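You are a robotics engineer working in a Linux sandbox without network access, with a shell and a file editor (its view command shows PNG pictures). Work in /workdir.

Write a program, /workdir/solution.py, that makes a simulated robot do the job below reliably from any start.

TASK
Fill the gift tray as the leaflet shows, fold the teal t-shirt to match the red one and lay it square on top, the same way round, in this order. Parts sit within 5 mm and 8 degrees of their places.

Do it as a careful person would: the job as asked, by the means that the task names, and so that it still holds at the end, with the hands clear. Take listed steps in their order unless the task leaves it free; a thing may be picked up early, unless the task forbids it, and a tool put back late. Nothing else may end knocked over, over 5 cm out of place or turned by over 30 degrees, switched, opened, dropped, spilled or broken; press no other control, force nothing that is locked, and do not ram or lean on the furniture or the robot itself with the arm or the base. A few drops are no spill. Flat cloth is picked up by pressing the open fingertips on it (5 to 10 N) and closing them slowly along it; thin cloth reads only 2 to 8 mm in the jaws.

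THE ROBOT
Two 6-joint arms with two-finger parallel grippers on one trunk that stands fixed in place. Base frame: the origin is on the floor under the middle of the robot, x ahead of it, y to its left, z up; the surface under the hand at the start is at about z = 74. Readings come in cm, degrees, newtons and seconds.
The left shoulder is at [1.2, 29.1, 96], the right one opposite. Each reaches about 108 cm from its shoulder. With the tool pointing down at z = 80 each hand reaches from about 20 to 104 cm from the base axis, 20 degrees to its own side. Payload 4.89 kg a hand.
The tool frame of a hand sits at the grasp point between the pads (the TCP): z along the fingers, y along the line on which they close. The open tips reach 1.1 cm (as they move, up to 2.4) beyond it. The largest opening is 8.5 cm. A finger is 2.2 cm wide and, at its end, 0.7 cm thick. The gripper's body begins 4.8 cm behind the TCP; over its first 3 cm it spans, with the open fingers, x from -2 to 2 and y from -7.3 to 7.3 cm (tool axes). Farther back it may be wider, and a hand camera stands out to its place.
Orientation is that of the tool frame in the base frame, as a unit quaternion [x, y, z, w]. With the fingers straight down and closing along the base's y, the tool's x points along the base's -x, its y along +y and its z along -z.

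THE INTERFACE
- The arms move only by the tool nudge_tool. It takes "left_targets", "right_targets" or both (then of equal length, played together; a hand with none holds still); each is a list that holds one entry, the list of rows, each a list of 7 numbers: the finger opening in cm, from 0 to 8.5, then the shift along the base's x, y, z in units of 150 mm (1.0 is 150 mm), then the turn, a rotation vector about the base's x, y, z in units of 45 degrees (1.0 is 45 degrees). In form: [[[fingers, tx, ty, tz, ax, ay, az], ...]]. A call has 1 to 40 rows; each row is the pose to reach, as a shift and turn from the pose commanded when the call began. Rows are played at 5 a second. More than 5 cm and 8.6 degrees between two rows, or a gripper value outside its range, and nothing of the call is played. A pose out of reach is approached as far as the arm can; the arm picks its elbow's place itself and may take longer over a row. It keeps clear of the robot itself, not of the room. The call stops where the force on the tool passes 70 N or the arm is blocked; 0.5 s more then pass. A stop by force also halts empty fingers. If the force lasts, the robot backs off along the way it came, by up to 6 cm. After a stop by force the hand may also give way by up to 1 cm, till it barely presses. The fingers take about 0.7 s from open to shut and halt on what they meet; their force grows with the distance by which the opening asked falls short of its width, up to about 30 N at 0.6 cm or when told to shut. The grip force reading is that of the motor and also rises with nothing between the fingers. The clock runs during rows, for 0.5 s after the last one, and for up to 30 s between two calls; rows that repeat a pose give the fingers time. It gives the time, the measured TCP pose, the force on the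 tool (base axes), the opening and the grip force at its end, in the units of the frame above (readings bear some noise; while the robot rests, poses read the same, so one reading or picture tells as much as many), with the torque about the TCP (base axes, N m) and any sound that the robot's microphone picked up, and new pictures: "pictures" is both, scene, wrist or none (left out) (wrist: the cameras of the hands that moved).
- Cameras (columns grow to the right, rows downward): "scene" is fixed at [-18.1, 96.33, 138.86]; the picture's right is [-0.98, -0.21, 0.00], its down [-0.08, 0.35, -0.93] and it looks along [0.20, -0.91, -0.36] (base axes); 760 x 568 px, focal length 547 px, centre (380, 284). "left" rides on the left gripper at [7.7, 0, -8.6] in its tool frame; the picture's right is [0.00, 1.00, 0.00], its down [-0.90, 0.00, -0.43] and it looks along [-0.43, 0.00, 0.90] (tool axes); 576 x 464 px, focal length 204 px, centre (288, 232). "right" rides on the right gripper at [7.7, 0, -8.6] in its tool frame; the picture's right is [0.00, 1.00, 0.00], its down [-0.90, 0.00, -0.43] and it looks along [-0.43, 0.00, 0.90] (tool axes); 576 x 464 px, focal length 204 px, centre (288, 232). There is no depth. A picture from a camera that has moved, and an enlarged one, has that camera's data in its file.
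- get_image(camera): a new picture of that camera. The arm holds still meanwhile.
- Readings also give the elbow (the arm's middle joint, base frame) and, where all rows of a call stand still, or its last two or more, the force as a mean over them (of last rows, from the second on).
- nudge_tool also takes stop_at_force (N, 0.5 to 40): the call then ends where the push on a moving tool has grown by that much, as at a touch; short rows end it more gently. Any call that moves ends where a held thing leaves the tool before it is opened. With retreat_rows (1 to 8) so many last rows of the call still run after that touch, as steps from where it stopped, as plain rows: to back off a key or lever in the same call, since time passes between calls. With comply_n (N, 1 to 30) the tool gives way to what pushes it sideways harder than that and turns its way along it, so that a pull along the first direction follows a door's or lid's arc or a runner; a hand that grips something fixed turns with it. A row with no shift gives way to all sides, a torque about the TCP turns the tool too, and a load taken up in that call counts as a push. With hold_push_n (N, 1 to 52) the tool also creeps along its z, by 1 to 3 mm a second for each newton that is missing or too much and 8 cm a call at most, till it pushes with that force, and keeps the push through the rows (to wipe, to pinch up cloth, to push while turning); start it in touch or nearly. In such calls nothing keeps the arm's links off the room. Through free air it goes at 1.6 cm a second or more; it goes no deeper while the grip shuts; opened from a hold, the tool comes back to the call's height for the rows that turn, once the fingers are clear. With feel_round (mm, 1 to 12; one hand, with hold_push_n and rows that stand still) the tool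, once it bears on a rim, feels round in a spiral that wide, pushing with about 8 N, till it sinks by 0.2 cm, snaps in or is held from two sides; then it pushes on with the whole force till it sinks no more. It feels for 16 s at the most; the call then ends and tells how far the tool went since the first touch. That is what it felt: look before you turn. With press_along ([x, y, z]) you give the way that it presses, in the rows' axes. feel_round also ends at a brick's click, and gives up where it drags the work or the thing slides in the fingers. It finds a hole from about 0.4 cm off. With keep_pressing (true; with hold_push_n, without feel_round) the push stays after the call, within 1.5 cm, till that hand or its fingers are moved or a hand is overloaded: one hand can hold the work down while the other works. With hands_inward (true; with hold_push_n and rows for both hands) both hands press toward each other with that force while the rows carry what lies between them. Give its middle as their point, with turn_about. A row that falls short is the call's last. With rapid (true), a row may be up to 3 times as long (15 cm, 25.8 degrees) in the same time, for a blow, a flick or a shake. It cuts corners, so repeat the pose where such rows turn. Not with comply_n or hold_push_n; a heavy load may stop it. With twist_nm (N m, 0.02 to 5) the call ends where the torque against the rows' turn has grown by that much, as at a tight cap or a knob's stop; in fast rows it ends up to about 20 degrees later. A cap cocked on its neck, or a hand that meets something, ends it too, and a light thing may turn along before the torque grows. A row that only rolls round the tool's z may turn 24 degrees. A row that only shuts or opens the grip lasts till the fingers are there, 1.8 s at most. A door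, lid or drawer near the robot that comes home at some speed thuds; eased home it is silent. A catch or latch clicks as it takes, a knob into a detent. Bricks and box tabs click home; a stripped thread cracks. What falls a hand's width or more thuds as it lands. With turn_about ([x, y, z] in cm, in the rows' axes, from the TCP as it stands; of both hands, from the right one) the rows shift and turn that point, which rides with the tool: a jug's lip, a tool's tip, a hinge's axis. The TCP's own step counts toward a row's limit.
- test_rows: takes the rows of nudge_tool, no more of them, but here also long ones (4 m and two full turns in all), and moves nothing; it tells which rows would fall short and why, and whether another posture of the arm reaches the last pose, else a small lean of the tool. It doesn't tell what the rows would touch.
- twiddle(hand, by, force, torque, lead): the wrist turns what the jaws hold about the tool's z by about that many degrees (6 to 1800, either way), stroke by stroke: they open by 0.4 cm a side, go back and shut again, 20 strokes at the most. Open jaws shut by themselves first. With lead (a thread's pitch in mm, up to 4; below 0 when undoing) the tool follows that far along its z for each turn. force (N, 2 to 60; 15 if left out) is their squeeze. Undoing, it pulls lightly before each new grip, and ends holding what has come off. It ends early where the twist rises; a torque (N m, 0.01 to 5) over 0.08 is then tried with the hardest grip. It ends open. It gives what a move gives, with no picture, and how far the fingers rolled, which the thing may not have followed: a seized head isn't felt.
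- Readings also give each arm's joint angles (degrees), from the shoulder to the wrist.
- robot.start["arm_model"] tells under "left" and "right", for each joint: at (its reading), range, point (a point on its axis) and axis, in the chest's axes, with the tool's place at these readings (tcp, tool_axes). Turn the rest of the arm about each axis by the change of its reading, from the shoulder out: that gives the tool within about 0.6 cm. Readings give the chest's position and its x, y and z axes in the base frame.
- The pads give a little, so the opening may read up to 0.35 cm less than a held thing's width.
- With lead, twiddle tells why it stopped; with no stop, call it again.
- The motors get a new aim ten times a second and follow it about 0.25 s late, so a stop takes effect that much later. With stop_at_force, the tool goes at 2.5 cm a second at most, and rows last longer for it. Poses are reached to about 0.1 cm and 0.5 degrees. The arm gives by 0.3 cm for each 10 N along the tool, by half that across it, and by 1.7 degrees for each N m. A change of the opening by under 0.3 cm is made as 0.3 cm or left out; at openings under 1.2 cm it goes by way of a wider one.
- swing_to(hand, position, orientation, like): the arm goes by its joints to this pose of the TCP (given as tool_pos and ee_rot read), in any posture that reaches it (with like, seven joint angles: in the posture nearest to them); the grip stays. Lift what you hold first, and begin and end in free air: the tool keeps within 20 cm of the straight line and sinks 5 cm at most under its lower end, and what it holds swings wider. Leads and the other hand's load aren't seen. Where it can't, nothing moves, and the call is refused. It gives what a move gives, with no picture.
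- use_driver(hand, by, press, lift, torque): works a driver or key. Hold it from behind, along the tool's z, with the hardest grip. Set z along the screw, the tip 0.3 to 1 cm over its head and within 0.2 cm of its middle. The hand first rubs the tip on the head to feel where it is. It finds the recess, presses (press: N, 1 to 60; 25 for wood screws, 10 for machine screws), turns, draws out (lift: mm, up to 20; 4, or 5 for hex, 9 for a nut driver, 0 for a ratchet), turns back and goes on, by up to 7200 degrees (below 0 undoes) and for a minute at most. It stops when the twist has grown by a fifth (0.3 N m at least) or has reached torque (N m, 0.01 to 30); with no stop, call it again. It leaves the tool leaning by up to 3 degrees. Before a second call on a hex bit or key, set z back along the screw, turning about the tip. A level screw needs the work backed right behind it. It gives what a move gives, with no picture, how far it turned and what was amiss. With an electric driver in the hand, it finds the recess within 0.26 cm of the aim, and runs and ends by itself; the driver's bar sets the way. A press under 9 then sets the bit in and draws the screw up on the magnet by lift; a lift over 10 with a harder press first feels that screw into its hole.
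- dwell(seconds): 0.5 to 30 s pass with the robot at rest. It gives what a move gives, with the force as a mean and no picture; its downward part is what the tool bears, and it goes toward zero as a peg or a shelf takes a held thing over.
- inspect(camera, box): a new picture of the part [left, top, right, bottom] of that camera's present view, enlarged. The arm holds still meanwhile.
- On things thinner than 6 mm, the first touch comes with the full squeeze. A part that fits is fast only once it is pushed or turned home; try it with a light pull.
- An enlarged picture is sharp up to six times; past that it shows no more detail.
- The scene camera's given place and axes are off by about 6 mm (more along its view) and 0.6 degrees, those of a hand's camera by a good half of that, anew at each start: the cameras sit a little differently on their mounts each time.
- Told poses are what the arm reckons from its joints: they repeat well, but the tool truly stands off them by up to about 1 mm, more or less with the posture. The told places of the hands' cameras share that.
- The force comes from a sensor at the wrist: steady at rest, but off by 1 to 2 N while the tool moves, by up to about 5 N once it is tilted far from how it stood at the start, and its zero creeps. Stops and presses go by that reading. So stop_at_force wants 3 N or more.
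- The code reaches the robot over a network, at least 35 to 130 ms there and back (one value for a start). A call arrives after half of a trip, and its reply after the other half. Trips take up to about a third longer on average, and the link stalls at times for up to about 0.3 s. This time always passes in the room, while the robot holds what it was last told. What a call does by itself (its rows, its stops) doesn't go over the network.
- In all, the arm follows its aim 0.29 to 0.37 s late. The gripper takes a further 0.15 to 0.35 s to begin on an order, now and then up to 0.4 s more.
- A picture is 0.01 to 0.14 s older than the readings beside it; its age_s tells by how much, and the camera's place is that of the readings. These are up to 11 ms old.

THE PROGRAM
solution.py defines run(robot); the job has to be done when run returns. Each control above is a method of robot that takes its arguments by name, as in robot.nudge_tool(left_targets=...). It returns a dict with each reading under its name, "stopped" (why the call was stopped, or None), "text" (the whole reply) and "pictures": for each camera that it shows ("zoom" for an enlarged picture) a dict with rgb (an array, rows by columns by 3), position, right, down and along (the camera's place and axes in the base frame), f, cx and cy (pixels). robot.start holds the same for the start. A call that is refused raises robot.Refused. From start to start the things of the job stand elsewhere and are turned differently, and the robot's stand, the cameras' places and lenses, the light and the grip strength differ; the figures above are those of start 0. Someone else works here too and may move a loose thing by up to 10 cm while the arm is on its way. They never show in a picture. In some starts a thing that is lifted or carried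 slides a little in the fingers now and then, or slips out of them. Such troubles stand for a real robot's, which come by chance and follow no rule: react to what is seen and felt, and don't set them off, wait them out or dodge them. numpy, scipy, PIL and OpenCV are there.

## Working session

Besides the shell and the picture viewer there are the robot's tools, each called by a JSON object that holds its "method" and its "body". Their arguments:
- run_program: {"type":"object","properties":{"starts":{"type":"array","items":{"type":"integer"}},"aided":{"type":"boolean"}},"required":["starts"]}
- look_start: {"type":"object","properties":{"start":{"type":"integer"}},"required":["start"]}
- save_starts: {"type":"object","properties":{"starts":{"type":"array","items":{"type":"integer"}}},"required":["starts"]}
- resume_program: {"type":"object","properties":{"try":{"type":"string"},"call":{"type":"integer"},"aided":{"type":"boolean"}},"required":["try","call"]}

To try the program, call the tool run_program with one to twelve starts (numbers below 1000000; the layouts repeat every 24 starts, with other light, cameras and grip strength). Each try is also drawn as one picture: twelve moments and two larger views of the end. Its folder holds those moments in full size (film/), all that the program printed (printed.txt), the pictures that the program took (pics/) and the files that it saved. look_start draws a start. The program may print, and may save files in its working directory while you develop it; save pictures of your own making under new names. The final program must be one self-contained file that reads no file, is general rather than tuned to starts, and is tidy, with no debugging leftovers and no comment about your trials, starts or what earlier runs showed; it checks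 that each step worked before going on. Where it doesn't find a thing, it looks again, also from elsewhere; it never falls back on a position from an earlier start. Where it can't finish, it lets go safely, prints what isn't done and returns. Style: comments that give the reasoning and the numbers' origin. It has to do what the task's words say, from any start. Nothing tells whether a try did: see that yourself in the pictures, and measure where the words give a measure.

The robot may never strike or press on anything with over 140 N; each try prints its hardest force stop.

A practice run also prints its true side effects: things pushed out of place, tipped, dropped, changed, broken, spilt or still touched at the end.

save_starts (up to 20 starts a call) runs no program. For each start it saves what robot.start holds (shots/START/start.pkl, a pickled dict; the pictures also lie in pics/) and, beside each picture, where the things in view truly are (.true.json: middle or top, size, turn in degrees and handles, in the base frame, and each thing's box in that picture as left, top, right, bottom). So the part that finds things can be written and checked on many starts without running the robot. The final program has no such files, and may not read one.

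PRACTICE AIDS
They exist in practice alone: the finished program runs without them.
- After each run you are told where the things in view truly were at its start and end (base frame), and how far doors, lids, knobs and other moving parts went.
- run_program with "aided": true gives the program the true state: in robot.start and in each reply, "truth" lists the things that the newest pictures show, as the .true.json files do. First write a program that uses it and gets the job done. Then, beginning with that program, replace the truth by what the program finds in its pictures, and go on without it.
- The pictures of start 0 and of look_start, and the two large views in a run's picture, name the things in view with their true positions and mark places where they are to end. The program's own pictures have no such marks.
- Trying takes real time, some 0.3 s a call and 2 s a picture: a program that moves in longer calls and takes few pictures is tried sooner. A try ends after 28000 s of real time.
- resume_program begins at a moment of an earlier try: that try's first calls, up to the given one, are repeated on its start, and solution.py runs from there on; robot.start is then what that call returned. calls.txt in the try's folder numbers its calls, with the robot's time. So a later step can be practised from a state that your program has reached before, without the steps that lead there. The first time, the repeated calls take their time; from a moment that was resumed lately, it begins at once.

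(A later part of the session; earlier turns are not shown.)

```bash
cd /workdir; cat src/d_shirt.py
```

```text
# ------------------------------------------------------------------ seeing the teal shirt

# The shirt's frame has its origin between the collar's two points, y across the shirt and
# x down to the hem.  The pattern is measured in top views of the shirt lying flat.
COLLAR, SHOULDER, SLEEVE, CUFF, ARMPIT, HEM = (np.array(p) for p in (
    (0, 5.1), (4.6, 14.0), (11.7, 25.4), (20.0, 20.1), (18.6, 16.2), (43.3, 15.5)))
HALF_PATTERN = np.array([(1.7, 0), (1.25, 2.8), COLLAR, SHOULDER, SLEEVE, CUFF, ARMPIT, HEM])
UPPER_ARM = SHOULDER + 0.45 * (SLEEVE - SHOULDER)    # the line from here to the hem's corner runs in cloth
CELL = 0.25
CLOTH_GRID = grid((85, -15), (42, 65), CELL)
FINGER_ROWS = 0.12                             # fingers hide the picture from here down (in focal lengths)


def resampled(polygon, step):
    """Evenly spaced points round a polygon, and the outward normals there."""
    if cv2.contourArea(polygon.astype(np.float32), oriented=True) < 0:
        polygon = polygon[::-1]
    closed = np.vstack([polygon, polygon[:1]])
    run = np.r_[0, np.cumsum(norm(np.diff(closed, axis=0)))]
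    at = np.linspace(0, run[-1], max(int(run[-1] / step), 8), endpoint=False)
    points = np.column_stack([np.interp(at, run, column) for column in closed.T])
    along = np.roll(points, -1, 0) - np.roll(points, 1, 0)
    return points, along[:, ::-1] * (1, -1) / np.maximum(norm(along), 1e-6)[:, None]


PATTERN, PATTERN_NORMALS = resampled(np.vstack([HALF_PATTERN, HALF_PATTERN[:0:-1] * (1, -1)]), 1.0)


def print_mask(view):
    """The print, which is on the front only: white and yellow with teal all round.  Sheen on a
    wrinkle is pale too, but stays bluish."""
    hue, strength, brightness = view.colours()
    teal = cv2.morphologyEx(view.mask('teal'), cv2.MORPH_OPEN, np.ones((2, 2), np.uint8))
    inside = ndimage.binary_fill_holes(cv2.morphologyEx(teal, cv2.MORPH_CLOSE, np.ones((11, 11), np.uint8)))
    inside = ndimage.binary_erosion(inside, iterations=3)
    return (inside & (strength * np.cos(np.radians(hue)) > -0.2) & (brightness > -0.8)).astype(np.uint8)


class Cloth:
    """The teal shirt from above.  Later views only add what the fingers or the frame hide in the first."""

    def __init__(self, views, z=TABLE + 0.4):
        points = at_height(CLOTH_GRID, z)
        teal, self.print, known = np.zeros((3, *points.shape[:2]), bool)
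        for view in views:
            teal |= ~known & (view.sample(view.mask('teal') * 255, points) > 127)
            self.print |= ~known & (view.sample(print_mask(view) * 255, points) > 127)
            clear = np.zeros(view.rgb.shape[:2], np.uint8)
            clear[2:int(view.centre[1] + FINGER_ROWS * view.focal), 2:-2] = 1
            known |= view.sample(clear, points) > 0
        patches = blobs(cv2.morphologyEx((teal | self.print).astype(np.uint8), cv2.MORPH_CLOSE, np.ones((3, 3), np.uint8)))
        if not patches or patches[0].sum() * CELL ** 2 < 60:
            raise Setback('the teal shirt is not in sight')
        self.mask = ndimage.binary_fill_holes(patches[0])
        self.print &= self.mask
        self.points, self.area = CLOTH_GRID[self.mask], self.mask.sum() * CELL ** 2
        border = max(cv2.findContours(self.mask.astype(np.uint8), cv2.RETR_EXTERNAL, cv2.CHAIN_APPROX_NONE)[0], key=len)
        border = CLOTH_GRID[border[:, 0, 1], border[:, 0, 0]]
        self.rim, self.normals = resampled(ndimage.gaussian_filter1d(border, 1.2, axis=0, mode='wrap'), 0.5)
        self.tree = cKDTree(self.rim)
        self.nearest = self.tree.query(CLOTH_GRID[::2, ::2])[1]

    def cells(self, points, every=1):
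        index = np.rint((points - CLOTH_GRID[0, 0]) / (CELL * every)).astype(int)
        index = np.clip(index, 0, (np.array(self.mask.shape) - 1) // every)
        return index[..., 0], index[..., 1]

    def covers(self, points):
        return self.mask[self.cells(points)]

    def agreement(self, points, normals, slack):
        """For pattern points laid on the table: 1 on an edge that faces the same way, down to 0."""
        index = self.nearest[self.cells(points, 2)]
        gap = points - self.rim[index]
        across = abs((gap * self.normals[index]).sum(-1))
        facing = (normals * self.normals[index]).sum(-1)
        return np.clip(1.5 - across / slack, 0, 1) * np.clip((facing - 0.8) / 0.1, 0, 1) * (norm(gap) < slack + 0.6)

    def settle(self, frame, use):
        """Refine a frame of the pattern on the edges that agree with it."""
        for slack in (1.2, 0.9, 0.7, 0.6):
            points = placed(PATTERN[use], frame)
            weight = self.agreement(points, turned(PATTERN_NORMALS[use], frame[2]), slack)
            index, middle = self.tree.query(points)[1], points.mean(0)
            normals, arms = self.normals[index], points - middle
            rows = np.c_[normals, (arms[:, 0] * normals[:, 1] - arms[:, 1] * normals[:, 0]) / 20] * weight[:, None]
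            gaps = ((self.rim[index] - points) * normals).sum(1) * weight
            step = np.linalg.solve(rows.T @ rows + 0.3 * np.eye(3), rows.T @ gaps)
            turn = np.degrees(step[2] / 20)
            frame = np.array([*(middle + turned(frame[:2] - middle, turn) + step[:2]), frame[2] + turn])
        return frame

    def piece(self, frame, use):
        """The frame of one piece of the pattern on its own, and how well that piece agrees."""
        frame = self.settle(frame, use)
        return frame, self.agreement(placed(PATTERN[use], frame), turned(PATTERN_NORMALS[use], frame[2]), 0.7).mean()

    def collar_offset(self, end, inward):
        """How far the collar lies beside the middle of an end of the folded shirt; endless if it is rumpled."""
        frame = np.array([*end, inward])
        collar, fit = max((self.piece(np.array([*placed((0, y), frame), inward + turn]), PATTERN[:, 0] < 2.5)
                           for y in (-1.5, 0, 1.5) for turn in (-6, 0, 6)), key=lambda found: found[1])
        print('collar fit', round(fit, 2), local(collar[:2], frame))  # DEV
        return abs(local(collar[:2], frame)[1]) if fit > 0.62 else np.inf   # the side folds take a quarter of it

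    def match(self, use=slice(None), near=None):
        """Lay the pattern on the outline, if wished near a given frame.  Returns its frame and
        how well each pattern point agrees."""
        mine, span = self.rim[::3], 6          # chords of 9 cm along both outlines are laid on each other
        chords = np.roll(mine, -span, 0) - mine
        theirs = np.roll(PATTERN, -9, 0) - PATTERN
        i, j = np.nonzero(abs(norm(chords)[:, None] - norm(theirs)) < 0.6)
        spin = (chords[i] @ (1, 1j)) / (theirs[j] @ (1, 1j))
        spin /= abs(spin)
        shift = (mine + chords / 2)[i] @ (1, 1j) - spin * ((PATTERN + theirs / 2)[j] @ (1, 1j))
        points = spin[:, None] * (PATTERN[use][::2] @ (1, 1j)) + shift[:, None]
        normals = spin[:, None] * (PATTERN_NORMALS[use][::2] @ (1, 1j))
        rough = self.agreement(np.stack([points.real, points.imag], -1), np.stack([normals.real, normals.imag], -1), 1.2)
        frames = np.c_[shift.real, shift.imag, np.angle(spin, deg=True)][np.argsort(-rough.sum(1))]
        if near is not None:
            frames = np.vstack([near, frames[(norm(frames[:, :2] - near[:2]) < 9) & (abs(wrap(frames[:, 2] - near[2])) < 20)]])
        frames = [self.settle(frame, use) for frame in frames[:40]]
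        fits = [self.agreement(placed(PATTERN, f), turned(PATTERN_NORMALS, f[2]), 0.7) for f in frames]
        best = int(np.argmax([fit[use].sum() for fit in fits]))
        return frames[best], fits[best]

    def corners(self):
        """Tips of the outline: place, direction into the cloth, and likeness to a flat corner of the pattern."""
        def legs(count):
            return np.roll(self.rim, count, 0) - self.rim, np.roll(self.rim, -count, 0) - self.rim

        def angle(count):
            back, ahead = legs(count)
            return np.angle((back @ (1, 1j)) / (ahead @ (1, 1j)), deg=True) % 360

        near, far = angle(3), angle(8)
        blunt = near + far
        tips = np.nonzero((blunt == ndimage.minimum_filter1d(blunt, 11, mode='wrap')) & (far < max(140, far.min() + 20)))[0]
        back, ahead = legs(8)
        inward = back / norm(back)[:, None] + ahead / norm(ahead)[:, None]
        # A corner of the cloth is a sharp right angle between straight edges; a fold's end is round.
        likeness = np.clip(1.3 - abs(near - 100) / 35 - abs(far - 93) / 35 - (8 - norm(back) - norm(ahead)), 0, 1)
        return [(self.rim[k], bearing(inward[k]), likeness[k]) for k in tips]

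    def corner_at(self, frame, fit, corner, side, within=9):
        """The sleeve's tip or the hem's corner on one side, as place and direction into the cloth.
        Where it does not lie flat, the outline's nearest tip stands in for it.  None if there is none."""
        point, inward = placed(corner * (1, side), frame), frame[2] + side * (-135 if corner is HEM else -77)
        if fit[norm(PATTERN - corner * (1, side)) < 4].mean() > 0.75:
            return point, inward
        tip = min(self.corners(), key=lambda c: norm(c[0] - point) + abs(wrap(c[1] - inward)) / 15)
        return tip[:2] if norm(tip[0] - point) < within and abs(wrap(tip[1] - inward)) < 70 else None

    def upper_arm(self, frame, side):
        """The same for the upper edge of a sleeve, which shows even where the tip is tucked under."""
        gap, k = self.tree.query(placed(UPPER_ARM * (1, side), frame))
        inward = bearing(-self.normals.take(range(k - 4, k + 5), axis=0, mode='wrap').sum(0))
        return (self.rim[k], inward) if gap < 5 and abs(wrap(inward - frame[2] + side * 45)) < 60 else None

    def long_edged(self, point):
        """Whether both edges at a corner run straight for 13 cm: at the hem they do, a cuff has 10."""
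        k = self.tree.query(point)[1]
        return (norm(self.rim.take([k - 26, k + 26], axis=0, mode='wrap') - self.rim[k]) > 12.4).all()

    def box(self, near):
        """The frame and size of the rectangle round the cloth, with its x axis near this direction."""
        turn = near + wrap(cv2.minAreaRect(self.rim.astype(np.float32))[2] - near, 90)
        # The least rectangle leans on single bumps, so its turn is refined on the straight sides.
        slants = wrap(np.degrees(np.arctan2(self.normals[:, 1], self.normals[:, 0])) - turn, 90)
        turn += np.mean(slants[abs(slants) < 12])
        points = turned(self.rim, -turn)
        return np.array([*turned((points.min(0) + points.max(0)) / 2, turn), turn]), np.ptp(points, axis=0)

    def edge(self, frame, axis, sign, lanes):
        """How far the cloth reaches along an axis of a frame, in 2 cm wide lanes across that axis."""
        points = local(self.points, frame)
        return np.array([sign * np.max(sign * points[abs(points[:, 1 - axis] - lane) < 1, axis], initial=-99)
                         for lane in lanes])
```

```bash
cd /workdir; sed -n 1,300p src/e_fold.py
```

```text
# ------------------------------------------------------------------ handling the shirt

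BITE, OUTSIDE = 4.5, 1.1       # the jaws' opening for a pinch, and how much of it lies beyond the edge
# The strip's width at the shoulders and at the hem.  Folded in half it is as wide as the red
# shirt, and the taper hides the lower half under the upper one even if they lie a little askew.
WIDTHS = np.array([19.6, 17.2])
SHIRT_Y = 3.0                  # the shirt is folded about this y, where both arms reach all of it
FREE_Y = -3.5                  # the folded shirt ends up left of this, so the tray fits beside it
FAR = -1                       # with the collar at the right, the shirt's y axis points at the robot
RECOGNISED = 52                # crumpled shapes agree with the pattern at up to 50 of its points
ROUNDS = 36                    # of laying the shirt down, before the work is given up
HEAP_AREA, SPREAD_AREA = 450, 700              # cm2; flat it covers 1500, doubled half of that


class Grip:
    """A pinch at a corner or on an edge.  The hand leans only across its jaws, so that both
    fingertips touch; the inner finger stays put while the outer one pushes the edge up to it."""

    def __init__(self, hand, point, inward, yaw, lean, floor=TABLE, tilt=0):
        self.hand, self.yaw, self.tilt = hand, yaw, tilt
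        self.closing = unit(yaw + 90) * (unit(yaw + 90) @ unit(inward))
        self.point = point + 2.0 * unit(inward) + (BITE - OUTSIDE - 2.0) * self.closing
        self.seized = self.point + (self.closing / max(norm(self.closing), 0.1) - self.closing) * BITE / 2
        # On several layers a tilt brings the outer finger down to the table, so that it takes them all.
        self.lean = lean * unit(yaw) + tilt * self.closing
        # 0.2 cm under the floor makes the arm press with 7 N; a leaning finger is 1.1 cm lower at its edge.
        self.z = floor - 0.2 + 1.1 * np.sin(np.radians(abs(lean)))

    def at(self, opening, up=0.0):
        z = self.z + up + opening / 2 * np.sin(np.radians(self.tilt))
        return tip_pose((*(self.point - self.closing * opening / 2), z), self.yaw, opening, self.lean)

    def in_reach(self):
        return min(spare_reach(self.hand, self.at(*state)) for state in ((BITE, 0), (BITE, 7), (0, 0))) > 0.6

    def nearest_finger(self):
        return tip_of(self.at(BITE))[0] - BITE / 2 * abs(unit(self.yaw + 90)[0])


class Folder:
    """Spreads the teal shirt, folds it and lays it on the red one."""

    def __init__(self, rig, filler):
        self.rig, self.filler, self.edge = rig, filler, filler.table_edge
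        self.random, self.rounds = np.random.default_rng(0), 0
        self.tray_home = None                  # where the tray belongs while it is drawn away

    # ---- single moves

    def withdraw(self, hands=tuple(SIDE)):
        """Take empty hands back to their own sides.  Drawing in an arm is always in reach, and
        where the hands stand in each other's way the upper one has to go first."""
        rig = self.rig
        for _ in range(3):
            arrived = []
            for hand in sorted(hands, key=lambda h: -rig.aim[h][2]):
                p = rig.aim[hand]
                back = reaching(hand, tip_of(p) + at_height(-5 * unit(outward(hand, p)), 6), p[3], p[6], lean=p[4:6])
                arrived.append(rig.move({hand: [back, PARK[hand]]}))
            if all(arrived):
                return
        raise GiveUp("the arms are in each other's way")

    def scan(self, z=TABLE + 0.4):
        """The shirt from above, with the hands out of the way; z is the height of its outline."""
        rig = self.rig
        if norm(rig.aim['left'][:3] - rig.aim['right'][:3]) < 25:
            rig.move({hand: self.aside(hand, rig.aim[hand]) for hand in SIDE})
        for shift in (0, -35, 12):
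            views = []
            for ahead, y, height, lean in ((17, -3, 33, 0), (21, -10, 36, 15)):
                eye = reaching('right', (self.edge + ahead, y + shift, TABLE + height), 0, OPEN, lean)
                if not rig.move({'left': PARK['left'], 'right': eye}):
                    self.withdraw()
                    rig.move({'right': eye})
                views.append(rig.look('right'))
            try:
                return Cloth(views, z)
            except Setback:
                continue
        raise GiveUp('the teal shirt was not found')

    def holds(self, hand):
        return self.rig.aim[hand][6] == 0 and self.rig.opening(hand) > 0.06        # one layer reads 0.1 or more

    def carry(self, goals, holding=None, **options):
        """Move with cloth in the fingers, and see that it is still there."""
        arrived = self.rig.move(goals, **options)
        if not all(map(self.holds, holding or goals)):
            raise Setback('the cloth slipped out of the fingers')
        if not arrived and 'stop_at_force' not in options:
            raise Setback('a move was cut short')
        return arrived

    def choices(self, hand, point, inward, closing, turn=0, least_lean=0, **kind):
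        """The pinches that are in reach and on the table, best first: closing as wanted, leaning
        little, and leaving the wrist room for a later turn."""
        point = np.array([max(point[0], self.edge + 0.3), point[1]])
        found, out = [], outward(hand, point)
        for yaw in wrap(closing + 90 + np.arange(0, 360, 15) - out) + out:
            sign = 1 if abs(yaw - out) < 90 else -1
            # Beyond 40 degrees the camera would touch the table.
            grips = (Grip(hand, point, inward, yaw, sign * lean, **kind) for lean in range(least_lean, 41, 5))
            grip = next(filter(Grip.in_reach, grips), None)
            if grip and abs(yaw - out) < 150 and abs(yaw + turn) < 175 and grip.nearest_finger() > self.edge:
                found.append((abs(wrap(yaw + 90 - closing, 180)) / 45 + norm(grip.lean) / 35 + abs(yaw - out) / 400, grip))
        return [grip for _, grip in sorted(found, key=lambda item: item[0])]

    @staticmethod
    def aside(hand, p):
        return drawn_in(hand, p + (0, 9 * SIDE[hand], 3, 0, 0, 0, 0))

    def approach(self, grips):
        """The way down to the cloth; hands that work close together come in from their own sides."""
        close = int(len(grips) == 2 and norm(grips[0].point - grips[1].point) < 25)
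        return {g.hand: [self.aside(g.hand, g.at(BITE, 7))] * close + [g.at(BITE, up) for up in (7, 1, 0)]
                for g in grips}

    def feasible(self, *options):
        """Of lists of pinches, one list a hand, the first pinches that go together; else None."""
        for grips in list(zip(*options))[:5]:
            rows = self.approach(grips)
            if self.rig.can({g.hand: rows[g.hand] + [g.at(0)] for g in grips}):
                return grips
        return None

    def pinch(self, *grips):
        """Press the open fingers on the cloth and close them.  Returns whether all hands hold it."""
        rig = self.rig
        rig.move(self.approach(grips))
        if any(norm(rig.aim[g.hand][:3] - g.at(BITE)[:3]) > 1.5 for g in grips):
            raise Setback('the way to the cloth was blocked')
        shares = (0.67, 0.33, 0, 0, 0)
        if not rig.move({g.hand: [g.at(share * BITE, 0.02 * k) for k, share in enumerate(shares)] for g in grips}):
            rig.move({g.hand: changed(rig.aim[g.hand], opening=0) for g in grips}, hold=3)
        return all(self.holds(g.hand) for g in grips)

    def take(self, *grips):
        if not self.pinch(*grips):
            raise Setback('the fingers missed the cloth')

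    def release(self, ways):
        """Let go and wipe off: the piece that stood in the jaws is pushed over the way it should lie."""
        def path(hand):
            p, way = self.rig.aim[hand], ways[hand]
            return [reaching(hand, tip_of(p) + (*(way * ahead), up), p[3], 3.0, lean=p[4:6])
                    for ahead, up in ((0, 0.1), (0.1, 0.2), (0.2, 0.3), (2.5, 0.3), (4.5, 1), (4.5, 8))]

        self.rig.move({hand: path(hand) for hand in ways})

    def let_go(self):
        """After a setback: one hand puts down whatever is still held, well inside the table."""
        rig = self.rig
        for hand in SIDE:
            rig.sync(hand)
        last = max(filter(self.holds, SIDE), key=lambda h: rig.aim[h][2], default=None)
        empty = [h for h in SIDE if h != last]
        rig.move({h: changed(rig.aim[h], 0.5, BITE) for h in empty}, hold=2)
        self.withdraw(empty)
        if last:
            self.put_down(last)
            self.withdraw([last])

    def put_down(self, hand):
        """Lift the cloth clear of everything and trail it onto the table, left of where the tray can be."""
        p = self.rig.aim[hand]
        up = reaching(hand, tip_of(p) * (1, 1, 0) + (-3, 0, TABLE + 56), p[3], lean=p[4:6])
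        trail = [reaching(hand, (self.edge + 15, y, TABLE + z), 0) for y, z in ((6, 56), (6, 40), (22, 3))]
        self.rig.move({hand: [up] + trail})
        self.release({hand: unit(90)})

    def tips(self):
        return {hand: tip_of(self.rig.aim[hand]) for hand in SIDE}

    def stretch(self, places, yaws):
        """Lift the cloth between both hands and draw them apart till it is taut; returns their distance."""
        rig, tips = self.rig, self.tips()
        middle, line = (places['left'] + places['right']) / 2, places['left'] - places['right']
        line, gap = line / norm(line), norm(tips['left'] - tips['right'])

        def apart(distance):
            return {h: reaching(h, middle + SIDE[h] * line * distance / 2, yaws[h], least=45) for h in SIDE}

        gap = max(gap - 0.5, 20)
        self.carry({h: [reaching(h, tips[h] + (-2, 0, 6), rig.aim[h][3], lean=rig.aim[h][4:6]), goal]
                    for h, goal in apart(gap).items()})
        if self.carry(apart(62), step=1, stop_at_force=3.5):     # no two points of the shirt are 57 cm apart
            raise Setback('the cloth never came taut')
        tips = self.tips()
        return norm(tips['left'] - tips['right']) - 1.0          # the stop comes about 1 cm late

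    def fling(self, ends, heights, yaws):
        """Swing the hanging cloth out and draw it back onto the table, so that it trails flat."""
        def at(hand, ahead, up):
            return reaching(hand, (self.edge + ahead, ends[hand][1], heights[hand] + up), yaws[hand], least=45)

        self.carry({h: at(h, 11, 2) for h in SIDE})
        self.carry({h: [at(h, *row) for row in ((24, 2), (37, 1), (40, -3), (38, -12), (32, -20))] for h in SIDE},
                   step=14.9, rapid=True)
        self.carry({h: reaching(h, ends[h], yaws[h], least=27) for h in SIDE})

    def fold_over(self, goals, ways, arch=0.7):
        """Swing the held flap over in an arc, to {hand: (tip, yaw, lean)}, and let go of it there."""
        tips, paths = self.tips(), {}
        for hand, (end, yaw, lean) in goals.items():
            start, span = self.rig.aim[hand], end - tips[hand]
            paths[hand] = []
            for share in (0.2, 0.4, 0.6, 0.8, 1):
                ahead, up = unit(180 - 180 * share)
                tip = tips[hand] + span * (1 + ahead) / 2 + (0, 0, arch * up * max(norm(span[:2]) / 2, 4))
                paths[hand].append(reaching(hand, tip, start[3] + share * (yaw - start[3]),
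                                            lean=start[4:6] + share * (lean - start[4:6])))
        self.carry(paths, step=4)
        self.release(ways)

    # ---- from the heap to a flat shirt

    def lowest_corner(self, hand):
        """Let the cloth hang from one hand and trail it onto the table, so that its lowest point,
        a corner, lies free for the other hand."""
        rig, other, side = self.rig, OTHER[hand], SIDE[hand]
        x = self.edge + 17
        top = reaching(hand, (x, -8 * side, TABLE + 62), outward(hand, (x, -8 * side)), least=60)
        lift = reaching(hand, tip_of(rig.aim[hand]) + (-3, 0, 12), rig.aim[hand][3], lean=rig.aim[hand][4:6])
        away = drawn_in(other, changed(rig.aim[other], 3, OPEN))
        self.carry({hand: [lift, top], other: [away, PARK[other]]}, [hand])
        self.carry({hand: [changed(top, up) for up in (-12, -12, 0, 0, -12, -12, 0, 0)]}, step=13, rapid=True)
        # A bunched shirt hangs so short that it ends next to the holding hand; it is then trailed lower.
        for trail in (((-8, 54), (30, 20)), ((-12, 44), (28, 7))):
            self.carry({hand: [reaching(hand, (x, y * side, TABLE + z), 0, least=30) for y, z in trail],
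                        other: [PARK[other], pose((x + 5, -14 * side, 104), 0, OPEN)]}, [hand])
            ends = sorted((c for c in Cloth([rig.look(other)]).corners() if side * c[0][1] < 15),
                          key=lambda c: side * c[0][1] - 3 * c[2])
            grips = next(filter(None, (self.feasible(self.choices(other, point, inward, inward))
                                       for point, inward, _ in ends[:2])), None)
            if grips and self.pinch(*grips):
                return other
            self.withdraw([other])
        raise Setback('the trailing corner was not caught')

    def firm_floor(self, points):
        """How far points lie inside the floors that bear a pinch: the red shirt, and the table beside the tray."""
        points = local(points, self.filler.tray)
        return np.maximum((PILE_SIZE / 2 - abs(points - PILE_MIDDLE)).min(-1), (abs(points) - TRAY_HALF).max(-1) - 1)

    def single_grip(self, hand, point, inward, height=0):
        """A pinch for one hand alone, clear of the tray's walls and of the other hand's park; or None."""
        floor = floor_under(point, self.filler.tray) + height
        clear = self.firm_floor(point) > 3 and SIDE[hand] * point[1] > -25
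        return clear and self.feasible(self.choices(hand, point, inward, inward, floor=floor)[:2])

    def ranked_corners(self, cloth):
        """The outline's tips, likeliest corner first.  Chance keeps a tangle from being taken the same way again."""
        def merit(corner):
            point, _, likeness = corner
            far = max(min(radius(hand, point) for hand in SIDE) - 85, 0) / 30
            return likeness + norm(point - cloth.points.mean(0)) / 40 - far + 0.6 * self.random.random()

        return [corner[:2] for corner in sorted(cloth.corners(), key=merit, reverse=True)]

    def take_top_layer(self, point, closing, heights):
        """Pinch from above and no deeper than it takes, for layers that are pinched together stay
        together.  Returns the hand that holds the cloth, or None."""
        hand = min(SIDE, key=lambda h: radius(h, point))
        for height in heights:
            grips = self.single_grip(hand, point, closing, height)
            # A doubled layer reads 0.2; a thinner bite slips out.
            if grips and self.pinch(*grips) and (self.rig.opening(hand) > 0.17 or height == 0):
                print('TOP', hand, point, height, self.rig.opening(hand))  # DEV
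                return hand
        self.let_go()
        return None

    def take_corner(self, cloth, frame, fit):
        """Pinch a corner; returns the hand.  The corner that then hangs lowest is a sleeve's if this
        is the hem's and the other way round, and the sleeve is wanted in the right hand."""
        told = [(hand, cloth.corner_at(frame, fit, corner, side, 3)) for side in (1, -1)
                for hand, corner in (('right', SLEEVE), ('left', HEM)) if fit.sum() > RECOGNISED]
        corners = sorted(((hand, *tip) for hand, tip in told if tip), key=lambda c: -c[1][0])   # far ones lie free
        for point, inward in self.ranked_corners(cloth):
            corners += [(hand, point, inward) for hand in (('left', 'right') if cloth.long_edged(point) else ('right', 'left'))]
        for hand, point, inward in corners:
            grips = self.single_grip(hand, point, inward)
            if grips:
                print('FIRST', hand, point)  # DEV
                self.take(*grips)
                return hand
        raise GiveUp('the teal shirt is out of reach')

    def shake_out(self, cloth, frame, fit):
        """Hold the shirt by two opposite corners and lay it down; then its outline can be told."""
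        self.rig.move(PARK)
        hand, yaws = None, {h: 0 for h in SIDE}
        if cloth.area < HEAP_AREA:
            hand = self.take_top_layer(cloth.points.mean(0), 90, (5, 3.5, 2, 0.7, 0))
        elif fit.sum() < RECOGNISED and self.random.random() < 0.3:      # a tangle may outlast holds at its corners
            point, inward = self.ranked_corners(cloth)[0]
            hand = self.take_top_layer(point + 6 * unit(inward), inward, (1.2, 0.5, 0))
```

```bash
cd /workdir; sed -n 300,580p src/e_fold.py
```

```text
            hand = self.take_top_layer(point + 6 * unit(inward), inward, (1.2, 0.5, 0))
        self.lowest_corner(self.lowest_corner(hand) if hand else self.take_corner(cloth, frame, fit))
        gap = self.stretch({h: np.array([self.edge + 25, 26 * side, TABLE + 40]) for h, side in SIDE.items()}, yaws)
        print('plain gap', gap)  # DEV
        self.lay_plainly(gap, yaws)

    def lay_plainly(self, gap, yaws):
        """Lay the cloth down from two holds, with its farthest tip where both arms reach it."""
        ends = {h: np.array([self.edge + 9, side * gap / 2, TABLE + 4]) for h, side in SIDE.items()}
        self.fling(ends, {h: TABLE + 36 for h in SIDE}, yaws)
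        views = [self.rig.look(hand) for hand in SIDE]
        seen = np.vstack([view.ground(np.argwhere(view.mask('teal'))[:, ::-1], TABLE + 0.4) for view in views])
        seen = seen[(abs(seen - (self.edge + 25, 0)) < 30).all(1)]
        far = seen[np.argsort(seen[:, 0])[-40:]].mean(0) if len(seen) else np.zeros(2)
        print('far tip', far)  # DEV
        shift = (np.clip(95 - far[0], -4.5, -1.5),
                 np.clip(-far[1], max(self.filler.tray[1] + TRAY_HALF[1] + 11 + gap / 2, -8), 8), -2.5)
        self.carry({h: reaching(h, ends[h] + shift, yaws[h]) for h in SIDE}, step=3)
        self.release({h: unit(90 * side) for h, side in SIDE.items()})

    def side_grips(self, cloth, frame, fit):
        """Pinches on one side, the right hand's at the sleeve and the left hand's at the hem; or None."""
        turn = wrap(90 - frame[2])
        for side in sorted((1, -1), key=lambda s: -fit[(s * PATTERN[:, 1] > 10) & (PATTERN[:, 0] < 30)].sum()):
            holds = {'right': cloth.upper_arm(frame, side), 'left': cloth.corner_at(frame, fit, HEM, side)}
            if all(holds.values()) and abs(turn) < 105:
                grips = self.feasible(*(self.choices(hand, *hold, frame[2] + 90, turn) for hand, hold in holds.items()))
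                if grips:
                    return grips
        return None

    def lay_by_side(self, grips, frame, flat):
        """Lay the shirt flat, with its collar to the right, and fold the held side in without
        letting go.  Returns its new frame, if the holds were right, and whether it lies face down."""
        self.take(*grips)
        yaws = {g.hand: 90 * np.sign(g.yaw + wrap(90 - frame[2]) or 1) for g in grips}
        sleeve, hem = (abs(local(g.seized, frame)) for g in grips)
        # A flat corner comes to be held 1.4 cm from the edge, one that was held before twice as deep.
        holds = {'right': sleeve, 'left': np.array([hem[0], HEM[1] - 1.4 if flat else np.clip(hem[1], 9, HEM[1] - 2.8)])}
        frame = np.array([self.edge + 0.5 + WIDTHS[0] / 2, SHIRT_Y - HEM[0] / 2, 90])
        ends = {h: at_height(placed(hold, frame), TABLE + 3) for h, hold in holds.items()}
        span = norm(holds['right'] - holds['left'])
        # The far sleeve hangs 4 cm clear of the table, and the hem's end a little lower than the collar's.
        heights = {'right': TABLE + sleeve[1] + SLEEVE[1] + 4, 'left': TABLE + sleeve[1] + SLEEVE[1] + 1}
        gap = self.stretch({h: np.array([self.edge + 20, ends[h][1], heights[h] + 2]) for h in SIDE}, yaws)
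        print('gap', round(gap, 1), 'span', round(span, 1), holds, flat)  # DEV
        if abs(gap - span - 3) > 6:            # the cloth stretches by 3 cm; these holds were not what they seemed
            self.lay_plainly(gap, yaws)
            return None, False
        ends['left'][1] += gap - 1.8 - span    # laid just short of taut
        # Each hold is mirrored in the crease, less the 0.8 cm of cloth that the fold's roundness takes.
        goals = {h: (np.array([2 * frame[0] - width - ends[h][0] - 0.8, ends[h][1], TABLE + 1.3]), yaws[h], 0)
                 for h, width in zip(('right', 'left'), WIDTHS)}
        # The sag between the hands and the table's edge takes up some cloth.
        self.fling({h: end + (1.5, 0, 0) for h, end in ends.items()}, heights, yaws)
        pale = print_mask(self.rig.look('right')).sum()
        print('print', pale)  # DEV
        self.fold_over(goals, {h: unit(0) for h in SIDE})
        return frame, pale < 100               # the print covers 250 pixels and more from here

    def fold_line(self, cloth, frame, fit):
        """If the shirt lies flat with its near side folded in well: two points of the line on which
        the far side is to be folded, so that the collar lies midway between the folds.  Else None."""
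        along, across = PATTERN[:, 0], FAR * PATTERN[:, 1]
        # The cloth shears a little, so its middle line is taken from the collar and the hem each on its own.
        collar, collar_fit = cloth.piece(frame, (along < 3.5) & (across > -6))
        body, body_fit = cloth.piece(frame, (along > 22) & (across > -5))
        neck, hem = placed((0, 0.4 * FAR), collar), placed((HEM[0], 0), body)
        middle, lanes, ends = np.array([*neck, bearing(hem - neck)]), np.arange(5, 42.0, 2), (3, 41)
        reach = cloth.edge(middle, 1, -FAR, lanes)
        line = np.polyfit(lanes, reach, 1)
        halves, bumps = abs(np.polyval(line, ends)), abs(np.polyval(line, lanes) - reach).max()
        print('near_fold', f'fit {collar_fit:.2f} {body_fit:.2f} len {norm(hem - neck):.1f} half', halves, f'res {bumps:.1f} print', cloth.print.sum() * CELL ** 2)  # DEV
        flat = collar_fit > 0.8 and body_fit > 0.85 and abs(norm(hem - neck) - HEM[0]) < 2.5
        errors = halves - WIDTHS / 2
        straight = bumps < 1.1 and (abs(errors) < (1.4, 2.0)).all() and np.ptp(errors) < 2.2
        if not (flat and straight and cloth.print.sum() * CELL ** 2 < 1.5):
            return None
        # The flap draws the fold about 1 cm inward as it comes over.
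        widths = WIDTHS + np.clip(2 * errors[0], -0.8, 0.5) + 1.0
        return placed([(x, np.polyval(line, x) + FAR * width) for x, width in zip(ends, widths)], middle)

    def lay_out(self):
        """Work until the shirt lies flat and face down, with its near side folded in."""
        laid, face_down, lays = None, False, 0
        while True:
            cloth = self.scan()
            frame, fit = cloth.match() if laid is None else cloth.match(FAR * PATTERN[:, 1] > -5, laid)
            crease = self.fold_line(cloth, frame, fit) if laid is not None else None
            if face_down and crease is not None:
                return cloth, frame, fit, crease
            self.rounds += 1
            if self.rounds > ROUNDS:
                raise GiveUp('the teal shirt could not be spread out')
            # When laying by the side gets nowhere, a shake starts it afresh.
            spread = cloth.area > SPREAD_AREA and (laid is not None or fit.sum() > RECOGNISED)
            grips = spread and lays < 8 and self.side_grips(cloth, frame, fit)
            print('SIDE', round(fit.sum()), grips and [(g.hand, g.point, round(g.yaw), g.lean) for g in grips])  # DEV
            flat, laid, face_down, lays = laid is not None, None, False, lays + 1 if grips else 0
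            try:
                if grips:
                    laid, face_down = self.lay_by_side(grips, frame, flat)
                else:
                    self.shake_out(cloth, frame, fit)
            except Setback as setback:
                print(setback)  # DEV
                self.recover()

    # ---- folding

    def fold_far_side(self, cloth, frame, fit, crease):
        """Fold the open side in along the crease."""
        across = bearing(crease[1] - crease[0]) - 90 * FAR
        holds = {'right': cloth.corner_at(frame, fit, SLEEVE, FAR, 4) or cloth.upper_arm(frame, FAR),
                 'left': cloth.corner_at(frame, fit, HEM, FAR)}
        grips = all(holds.values()) and self.feasible(*(self.choices(hand, *hold, across) for hand, hold in holds.items()))
        if not grips:
            raise Setback('the far side is out of reach')
        print('far', [(g.hand, g.point, round(g.yaw), g.lean) for g in grips])  # DEV
        self.take(*grips)
        goals, ways = {}, {}
        for grip in grips:
            flap = (crease[0] - grip.point) @ unit(across)
            slant = wrap(across + 90 - grip.yaw, 180)          # jaws that close across the fold work as a hinge
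            # A flap that reaches past the middle lands on the other sleeve, which must not be pushed along.
            height, wipe = (2.8, 0.25) if flap > WIDTHS[0] / 2 else (1.5, 1.0)
            goals[grip.hand] = (at_height(grip.point + 2 * flap * unit(across), TABLE + height),
                                grip.yaw + slant * (abs(slant) < 50), 0)
            ways[grip.hand] = wipe * unit(across)
        self.fold_over(goals, ways)

    def neat_box(self, cloth, direction, size):
        """The frame and size of the folded cloth, which must be a rectangle of about this size."""
        frame, found = cloth.box(direction)
        print('box', frame, found, round(cloth.area / found.prod(), 3))  # DEV
        # The task allows 2.5 cm.  Round corners and the taper cost up to 12 % of the rectangle.
        if abs(found - size).max() > 2.2 or cloth.area < 0.84 * found.prod():
            raise Setback('the fold is not neat')
        return frame, found

    def end_grips(self, cloth, frame, size, **kind):
        """Two pinches on the left end of the folded shirt.  The hands stand one behind the other,
        so the nearer one, the right, leans out of the way."""
        sides = np.concatenate([cloth.edge(frame, 1, sign, [size[0] / 2 - 3]) for sign in (1, -1)])
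        lanes = sides.mean() + np.array([1, -1]) * max(np.ptp(sides) / 2 - 2.6, 5.9)
        points = placed(np.c_[cloth.edge(frame, 0, 1, lanes), lanes], frame)
        for lean in (30, 40):
            grips = self.feasible(*(self.choices(hand, point, frame[2] + 180, frame[2], least_lean=least, **kind)[:2]
                                    for hand, point, least in zip(('right', 'left'), points, (lean, 0))))
            if grips:
                return grips
        raise Setback('the end of the shirt is out of reach')

    def fold_in_half(self):
        """Draw the strip to the left by its hem, which makes room for the tray, and bring the hem up to the collar."""
        cloth = self.scan(TABLE + 0.6)
        frame, size = self.neat_box(cloth, 90, (HEM[0], WIDTHS[0]))
        if cloth.collar_offset(placed((-size[0] / 2, 0), frame), frame[2]) > 2:
            raise Setback('the collar does not lie flat in the middle')
        grips = self.end_grips(cloth, frame, size)
        self.take(*grips)
        holds = {g: local(g.point, frame) for g in grips}
        frame[:2] += unit(frame[2]) * max(FREE_Y + size[0] / 2 - frame[1], 0)
        frame[0] = max(frame[0], self.edge + 0.5 + size[1] / 2)
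        self.carry({g.hand: [changed(g.at(0), 1), reaching(g.hand, at_height(placed(hold, frame), TABLE + 1.5), g.yaw, lean=g.lean)]
                    for g, hold in holds.items()}, step=3)
        # The hem is aimed 1 cm short of the collar's points; it curls back to the level of the
        # shoulders.  Turning the parcel over will shift it 0.5 cm towards the leaning hand.
        self.fold_over({g.hand: (at_height(placed((1 - x, y - 0.5), frame), TABLE + 1.8), g.yaw, g.lean * (g.hand == 'right'))
                        for g, (x, y) in holds.items()}, {h: -unit(frame[2]) for h in SIDE}, 0.8)

    def put_in_tray(self):
        """Bring the tray's far end up to the collar, peel the face-down parcel up by its fold and draw
        it over onto the red shirt.  It is never lifted clear, for hanging free the side folds spring open."""
        frame, size = self.neat_box(self.scan(TABLE + 0.9), 90, PILE_SIZE)
        self.filler.follow_tray()
        self.tray_home = self.filler.tray
        self.filler.slide_tray(np.array([*placed((-size[0] / 2 - 2.5 - TRAY_HALF[0], 0), frame), frame[2]]))
        cloth, tray = self.scan(TABLE + 0.9), self.filler.tray
        frame, size = self.neat_box(cloth, 90, PILE_SIZE)
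        grips = self.end_grips(cloth, frame, size, tilt=3)
        self.take(*grips)
        # Share of the way and height: an arc as high as the parcel's free length allows.
        arc = ((0.07, 7), (0.23, 13), (0.42, 15), (0.6, 14), (0.75, 11), (0.88, 7.5), (1, 4.5))
        # The trailing end lags behind and to the right, so the aim is that much farther on and to the left.
        aim, paths = np.array([*placed(PILE_MIDDLE + (-0.6, 0.8), tray), tray[2] + 2]), {}
        for grip in grips:
            way = placed(local(grip.point, frame) * (-1, 1), aim) - grip.point
            paths[grip.hand] = [reaching(grip.hand, (*(grip.point + share * way), TABLE + z), grip.yaw, lean=grip.lean)
                                for share, z in arc]
        self.carry(paths, step=3)
        self.release({g.hand: -0.7 * unit(tray[2]) for g in grips})
        self.withdraw()

    def check_pile(self):
        """Look that the shirt lies neatly and square on the red one, with its printed front up."""
        self.filler.follow_tray()
        tray = self.filler.tray
        self.filler.travel('right', over('right', placed(PILE_MIDDLE, tray) - (2, 0), TABLE + 29))
        view = self.rig.look('right')
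        peek(self, view)  # DEV
        cloth = Cloth([view], PILE_TOP + 2)     # the parcel is over 3 cm thick
        frame, size = self.neat_box(cloth, tray[2], PILE_SIZE)
        corners = np.array([(1, 1), (1, -1), (-1, 1), (-1, -1)]) / 2
        off = local(placed(corners * size, frame), tray) - PILE_MIDDLE - corners * PILE_SIZE
        print('in tray', local(frame[:2], tray) - PILE_MIDDLE, round(frame[2] - tray[2], 1), 'off', abs(off).max(0), 'print', cloth.print.sum() * CELL ** 2, local(CLOTH_GRID[cloth.print].mean(0), frame))  # DEV
        # A hem that sticks out makes a step in a side.  It lies lower, so 1.5 cm look like 1.25.
        sides = [abs(cloth.edge(frame, 1, sign, np.arange(2 - size[0] / 2, size[0] / 2 - 2.4))) for sign in (1, -1)]
        step = max(abs(side[2:] - side[:-2]).max() for side in sides)
        collar = cloth.collar_offset(placed((size[0] / 2, 0), frame), frame[2] + 180)
        print('step', step, 'collar', collar)  # DEV
        if abs(off).max() > 2.2 or step > 1.25 or cloth.area < 0.89 * size.prod():
            raise Setback('the shirt does not lie neat and square on the red one')
        if collar > 1.7 or cloth.print.sum() * CELL ** 2 < 40:             # the print covers 60 cm2
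            raise Setback('the collar does not show in the middle on top')

    # ---- putting things right

    def clear_tray(self):
        """Lift the shirt off the tray, if any of it lies there."""
        for _ in range(3):
            cloth = self.scan(TABLE + 1.5)
            if (abs(local(cloth.points, self.filler.tray)) - TRAY_HALF).max(1).min() > -0.5:
                return
            # The fingers need a firm floor and cloth all round.
            room = np.minimum(self.firm_floor(cloth.points), cloth.tree.query(cloth.points)[0] + 2)
            self.rig.move(PARK)
            with suppress(Setback):
                self.take_top_layer(cloth.points[np.argmax(room)], 0, (2.4, 1.2, 0))
            self.let_go()

    def return_tray(self):
        if self.tray_home is not None:
            self.filler.slide_tray(self.tray_home)
            self.tray_home = None

    def recover(self):
        """After a setback: hands empty, the shirt on the table and the tray in its place."""
        self.let_go()
        self.clear_tray()
        self.return_tray()

    def fold(self):
        while True:
            try:
                self.fold_far_side(*self.lay_out())
                self.fold_in_half()
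                self.put_in_tray()
                self.check_pile()
                return self.return_tray()
            except Setback as setback:
                print(setback)  # DEV
                if self.rounds > ROUNDS - 7:   # too few are left for a new start
                    raise GiveUp(str(setback))
                self.recover()


def run(robot):
    rig = Rig(robot)
    filler, folder = Filler(rig), None
    try:
        filler.fill()
        folder = Folder(rig, filler)
        folder.fold()
        filler.check(PARTS)                    # the tray has been moved since they were put in
    except (GiveUp, robot.Refused) as reason:
        print('Not done:', reason)
    try:
        if folder:
            folder.let_go()
            folder.return_tray()
        for hand in SIDE:
            filler.travel(hand, PARK[hand])
    except (GiveUp, robot.Refused) as reason:
        print('Not tidied up:', reason)
```

```bash
cd /workdir; cat src/b_tray.py
```

```text
# ------------------------------------------------------------------ the tray and its parts

# The tray's frame has its origin in the tray's middle and x towards the shirts' collars.
# These sizes are measured in top views of the tray.
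TRAY_HALF = np.array([19.25, 12.5])
INSERT_TOP, POCKET_FLOOR, RIM_TOP = TABLE + 4.2, TABLE + 3.6, TABLE + 4.5
INSERT_MIDDLE, INSERT_END = np.array([-13.3, 0.0]), -7.5
PILE_MIDDLE, PILE_SIZE, PILE_TOP = np.array([5.5, 0.0]), np.array([22.9, 18.9]), TABLE + 2.45

ANGLES = np.arange(0, 360, 5)
CIRCLE = np.array([unit(a) for a in ANGLES])
# Outlines from above.  A part's x axis points to the purse's stud or to the strap's outer end.
BANGLE = 2.65 * CIRCLE
PURSE = np.array([np.sign(c) * (1.55, 2.45) + 0.35 * c for c in turned(CIRCLE, 2.5)])
COIL_AXIS = np.array([-0.11, 0.11])            # the spiral's axis is off the middle of its outline
COIL = CIRCLE * (2.72 - 0.46 * (-ANGLES[:, None] % 360) / 360) + COIL_AXIS


class Part:
    """A kind of part, and the pocket and turn that the leaflet gives it."""

    def __init__(self, name, colour, outline, height, pocket, pocket_size, turn):
        self.name, self.colour, self.outline, self.height = name, colour, outline, height
        self.pocket, self.pocket_size, self.turn = np.array(pocket), np.array(pocket_size), turn

    def home(self, tray):
        return np.array([*placed(self.pocket, tray), tray[2] + (self.turn or 0)])


# The leaflet's step 2 fills the back row and its step 3 the front row.
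PARTS = [Part('purple bracelet', 'purple', BANGLE, 1.8, (-11.15, -8.65), (5.72, 5.72), None),
         Part('leather strap', 'rust', COIL, 2.2, (-11.15, 0), (5.72, 5.72), 90),
         Part('yellow bracelet', 'yellow', BANGLE, 1.8, (-11.15, 8.65), (5.72, 5.72), None),
         Part('red purse', 'rust', PURSE, 1.9, (-16.58, -4.63), (4.14, 6.04), 180),
         Part('green purse', 'green', PURSE, 1.9, (-16.58, 4.63), (4.14, 6.04), 180)]


def insert_edges():
    """Short pieces of the insert's edges: middle, direction to the pale side, and is it a pocket's."""
    pieces = []
    for part in PARTS:
        for out in (np.array(d) for d in ((1, 0), (-1, 0), (0, 1), (0, -1))):
            for along in (-0.22, 0.22):
                pieces.append((*(part.pocket + (out / 2 + along * out[::-1]) * part.pocket_size), *out, 1))
    for y in np.linspace(-10, 10, 7):
        pieces += [(INSERT_END, y, -1, 0, 0), (0.25 - TRAY_HALF[0], y, 1, 0, 0)]
    for x in np.linspace(-17, -10, 4):
        pieces += [(x, side * (TRAY_HALF[1] - 0.25), 0, -side, 0) for side in (1, -1)]
    pieces = np.array(pieces)
    return pieces[:, :2], pieces[:, 2:4], pieces[:, 4] > 0


EDGE_MIDDLES, EDGE_NORMALS, EDGE_OF_POCKET = insert_edges()


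def edge_contrast(view, tray, offsets):
    """For each edge piece and offset across it, how much paler its pale side is."""
    pale = np.log(cv2.GaussianBlur(view.rgb[..., 2], (3, 3), 0.7).astype(np.float32) + 8)
    tint = view.colours()[1]
    across = EDGE_MIDDLES[:, None] + offsets[:, None] * EDGE_NORMALS[:, None]

    def mean(image, shift):
        rows = [across + shift * EDGE_NORMALS[:, None] + along * EDGE_NORMALS[:, None, ::-1]
                for along in np.linspace(-0.7, 0.7, 7)]
        return np.mean([view.sample(image, at_height(placed(r, tray), INSERT_TOP), np.nan) for r in rows], 0)

    contrast = np.nan_to_num(mean(pale, 0.07) - mean(pale, -0.07))
    # A part that stands in the way has an edge too, but one side of it is coloured.
    hidden = (mean(tint, 0.25) > 0.25) | (EDGE_OF_POCKET[:, None] & (mean(tint, -0.15) > 0.4))
    return np.where(hidden, 0, np.minimum(contrast, 1.5))


def seek_insert(view, tray):
    """The tray's frame near a rough one: where most of the insert's edges agree."""
    offsets = np.arange(-3.5, 3.51, 0.05)
    shifts = grid((0, 0), 2.5, 0.1).reshape(-1, 2)
    columns = np.rint((shifts @ EDGE_NORMALS.T - offsets[0]) / 0.05).astype(int)
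    best = -1, tray
    for turn in tray[2] + np.arange(-8, 8.1, 2):
        frame = np.array([*(placed(INSERT_MIDDLE, tray) - turned(INSERT_MIDDLE, turn)), turn])
        contrast = ndimage.maximum_filter1d(np.clip(edge_contrast(view, frame, offsets), 0, 0.25), 5)
        scores = contrast[np.arange(len(contrast)), columns].sum(1)
        if scores.max() > best[0]:
            best = scores.max(), np.array([*placed(shifts[scores.argmax()], frame), turn])
    return best[1]


def fit_insert(views, tray, mount, calibrate=False):
    """Fit the tray's frame to the insert's edges, and with views from several sides the
    camera's mounting error too.  Returns both and the share of edge pieces that fit."""
    state = np.concatenate([tray, mount])
    free = 9 if calibrate else 3
    for window in (0.7, 0.4, 0.25):
        offsets, found = np.arange(-window, window, 0.02), []
        for view in views:
            view = View(view.picture, state[3:])
            contrast = edge_contrast(view, state[:3], offsets)
            seen = contrast.max(1) > 0.08
            points = EDGE_MIDDLES + offsets[contrast.argmax(1)][:, None] * EDGE_NORMALS
            found.append((view, seen, view.project(at_height(placed(points[seen], state[:3]), INSERT_TOP))))

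        def misfit(values):
            trial = np.concatenate([values, state[free:]])
            gaps = [((local(View(view.picture, trial[3:]).ground(pixels, INSERT_TOP), trial[:3])
                      - EDGE_MIDDLES[seen]) * EDGE_NORMALS[seen]).sum(1) / 0.06 for view, seen, pixels in found]
            return np.concatenate(gaps + [trial[3:] / 0.4])    # mounts are off by about 0.4 cm and degrees

        fit = least_squares(misfit, state[:free], loss='soft_l1')
        state[:free] = fit.x
    return state[:3], state[3:], np.sum(abs(fit.fun[:-6]) < 2) / len(views) / len(EDGE_MIDDLES)


def guess_tray(view):
    """Rough frames of the tray, both ways round, from the folded shirt that lies on top in it."""
    points, cell = grid((82, -40), (36, 50), 0.25), 0.25
    for colour in ('red', 'teal'):
        mask = view.sample(view.mask(colour), at_height(points, PILE_TOP))
        for blob in blobs(cv2.morphologyEx(mask, cv2.MORPH_OPEN, np.ones((5, 5), np.uint8)))[:1]:
            middle, size, turn = cv2.minAreaRect(points[blob].astype(np.float32))
            if blob.sum() * cell ** 2 > 0.45 * PILE_SIZE.prod() and norm(np.sort(size)[::-1] - PILE_SIZE) < 4:
                turn = wrap(turn + (0 if size[0] > size[1] else 90) - 45, 180) + 45
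                for way in (turn, wrap(turn + 180)):
                    yield np.array([*(middle - turned(PILE_MIDDLE, way)), way])


def find_table_edge(view):
    """The x of the table's near edge: the wooden floor is tinted and the table is not."""
    points = grid((64, -18), (12, 18), 0.2)
    tint = np.median(view.sample(view.colours()[1], at_height(points, TABLE), 1.0), axis=1)
    return points[np.argmax(np.cumsum(np.minimum(tint, 0.4) - 0.2)), 0, 0]


def floor_under(xy, tray):
    """The height on which a part at this place stands."""
    x, y = local(xy[:2], tray)
    if abs(x) > TRAY_HALF[0] or abs(y) > TRAY_HALF[1]:
        return TABLE
    if any(norm((x, y) - part.pocket) < 0.45 for part in PARTS):
        return POCKET_FLOOR
    return INSERT_TOP if x < INSERT_END else PILE_TOP


def spot_parts(view, tray, table_edge):
    """Rough places of the parts in a wide view: {part: xy}."""
    points, cell = grid((84, -22), (28, 52), 0.15), 0.15
    in_tray = (abs(local(points, tray)) < TRAY_HALF).all(-1)
    spots = at_height(points, np.where(in_tray, INSERT_TOP, TABLE) + 1.2)
    brightness = view.sample(view.colours()[2], spots)
    # The red shirt's print, the ribbon reels beyond the tray and the floor have the parts' colours too.
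    wrong = ((abs(local(points, tray) - PILE_MIDDLE) < (7, 6)).all(-1)
             | (local(points, tray)[..., 1] < -TRAY_HALF[1] - 6) | (points[..., 0] < table_edge + 0.6))
    best = {}
    for colour in {part.colour for part in PARTS}:
        mask = (view.sample(view.mask(colour) * 255, spots) > 100) & ~wrong
        gap = 5 if colour == 'rust' else 9     # a bracelet's thin ring may show gaps
        mask = cv2.morphologyEx(mask.astype(np.uint8), cv2.MORPH_CLOSE, np.ones((gap, gap), np.uint8))
        for blob in blobs(mask):
            middle, size, _ = cv2.minAreaRect(points[blob].astype(np.float32))
            area = blob.sum() * cell ** 2
            if area < (8 if colour in ('rust', 'green') else 2.5) or min(size) < 3 or max(size) > 9:
                continue
            kinds = [part for part in PARTS if part.colour == colour]
            if colour == 'rust':       # the purse's red is about as bright as the table, the strap's under half
                kinds = kinds[1:] if np.median(brightness[blob]) > -0.58 else kinds[:1]
            best.setdefault(kinds[0], np.array(middle))
    return best


def still_there(view, part, frame, floor, slack):
    """Whether a slanting view shows the part's colour all round the rim of its top, give or take slack."""
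    rims = placed(0.94 * part.outline, frame) + grid((0, 0), slack, slack / 2).reshape(-1, 1, 2)
    mask = cv2.dilate(view.mask(part.colour, 1.6), np.ones((3, 3)))
    return view.sample(mask, at_height(rims, floor + part.height - 0.2)).mean(1).max() > 0.85


def fit_part(view, part, guess, floor):
    """Fit a part's frame to its outline, from a guess within about 1.5 cm.  None if it isn't there."""
    mask = view.mask('leather' if part.outline is COIL else part.colour)
    mask = cv2.morphologyEx(mask, cv2.MORPH_OPEN, np.ones((2, 2), np.uint8))
    mask[rows, columns] = norm(view.ground(np.c_[columns, rows], floor + part.height * 0.7) - guess) < 4.8
    patches = blobs(cv2.morphologyEx(mask, cv2.MORPH_CLOSE, np.ones((5, 5), np.uint8)))
    if not patches or patches[0].sum() < 150:
        return None
    top = floor + part.height - 0.1            # the edges are rounded by about 0.1 cm
    hull = cv2.convexHull(np.argwhere(patches[0])[:, ::-1].astype(np.float32))[:, 0]
    extent = (view.ground(hull, top) @ CIRCLE.T).max(0)

    def misfit(values):
        """How far the picture's outline reaches past the model's in each direction."""
        rim = placed(part.outline, values)
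        foot = view.ground(view.project(at_height(rim, floor + 0.3)), top)
        return extent - (np.vstack([rim, foot]) @ CIRCLE.T).max(0) - values[3]

    middle = 2 * extent @ CIRCLE / len(CIRCLE)
    turns = [0] if part.turn is None else range(0, 360, 45)
    fit = min((least_squares(misfit, [*middle, turn, 0], loss='soft_l1', f_scale=0.04, x_scale=[1, 1, 30, 1])
               for turn in turns), key=lambda f: f.cost)
    if np.percentile(abs(fit.fun), 70) > 0.1 or abs(fit.x[3]) > 0.25:
        return None
    frame = np.array([*fit.x[:2], wrap(fit.x[2])])
    if part.outline is PURSE:
        # The outline is the same both ways round; the brass stud sits 0.9 cm off the middle.
        gold = view.mask('yellow').astype(np.float32)
        studs = [view.sample(gold, at_height(placed(grid((x, 0), 0.5, 0.05), frame), top + 0.2)).mean()
                 for x in (0.9, -0.9)]
        if max(studs) < 0.05:
            return None
        frame[2] += 180 * np.argmax(studs)
    if part.outline is COIL:
        # The strap's end is a step of one thickness in the outline.  A dark seam runs along the
        # middle of that thickness, so the reddest point across it counts.
        angles, redness = frame[2] + np.arange(-30, 30, 0.25), view.colours()[1]
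        band = np.array([[unit(a) * r for a in angles] for r in np.arange(2.44, 2.7, 0.03)]) + placed(COIL_AXIS, frame)
        along = view.sample(redness, at_height(band, top + 0.1)).max(0)
        step = ndimage.gaussian_filter1d(along, 6, order=1)
        frame[2] = angles[np.argmin(step)]
    return frame
```

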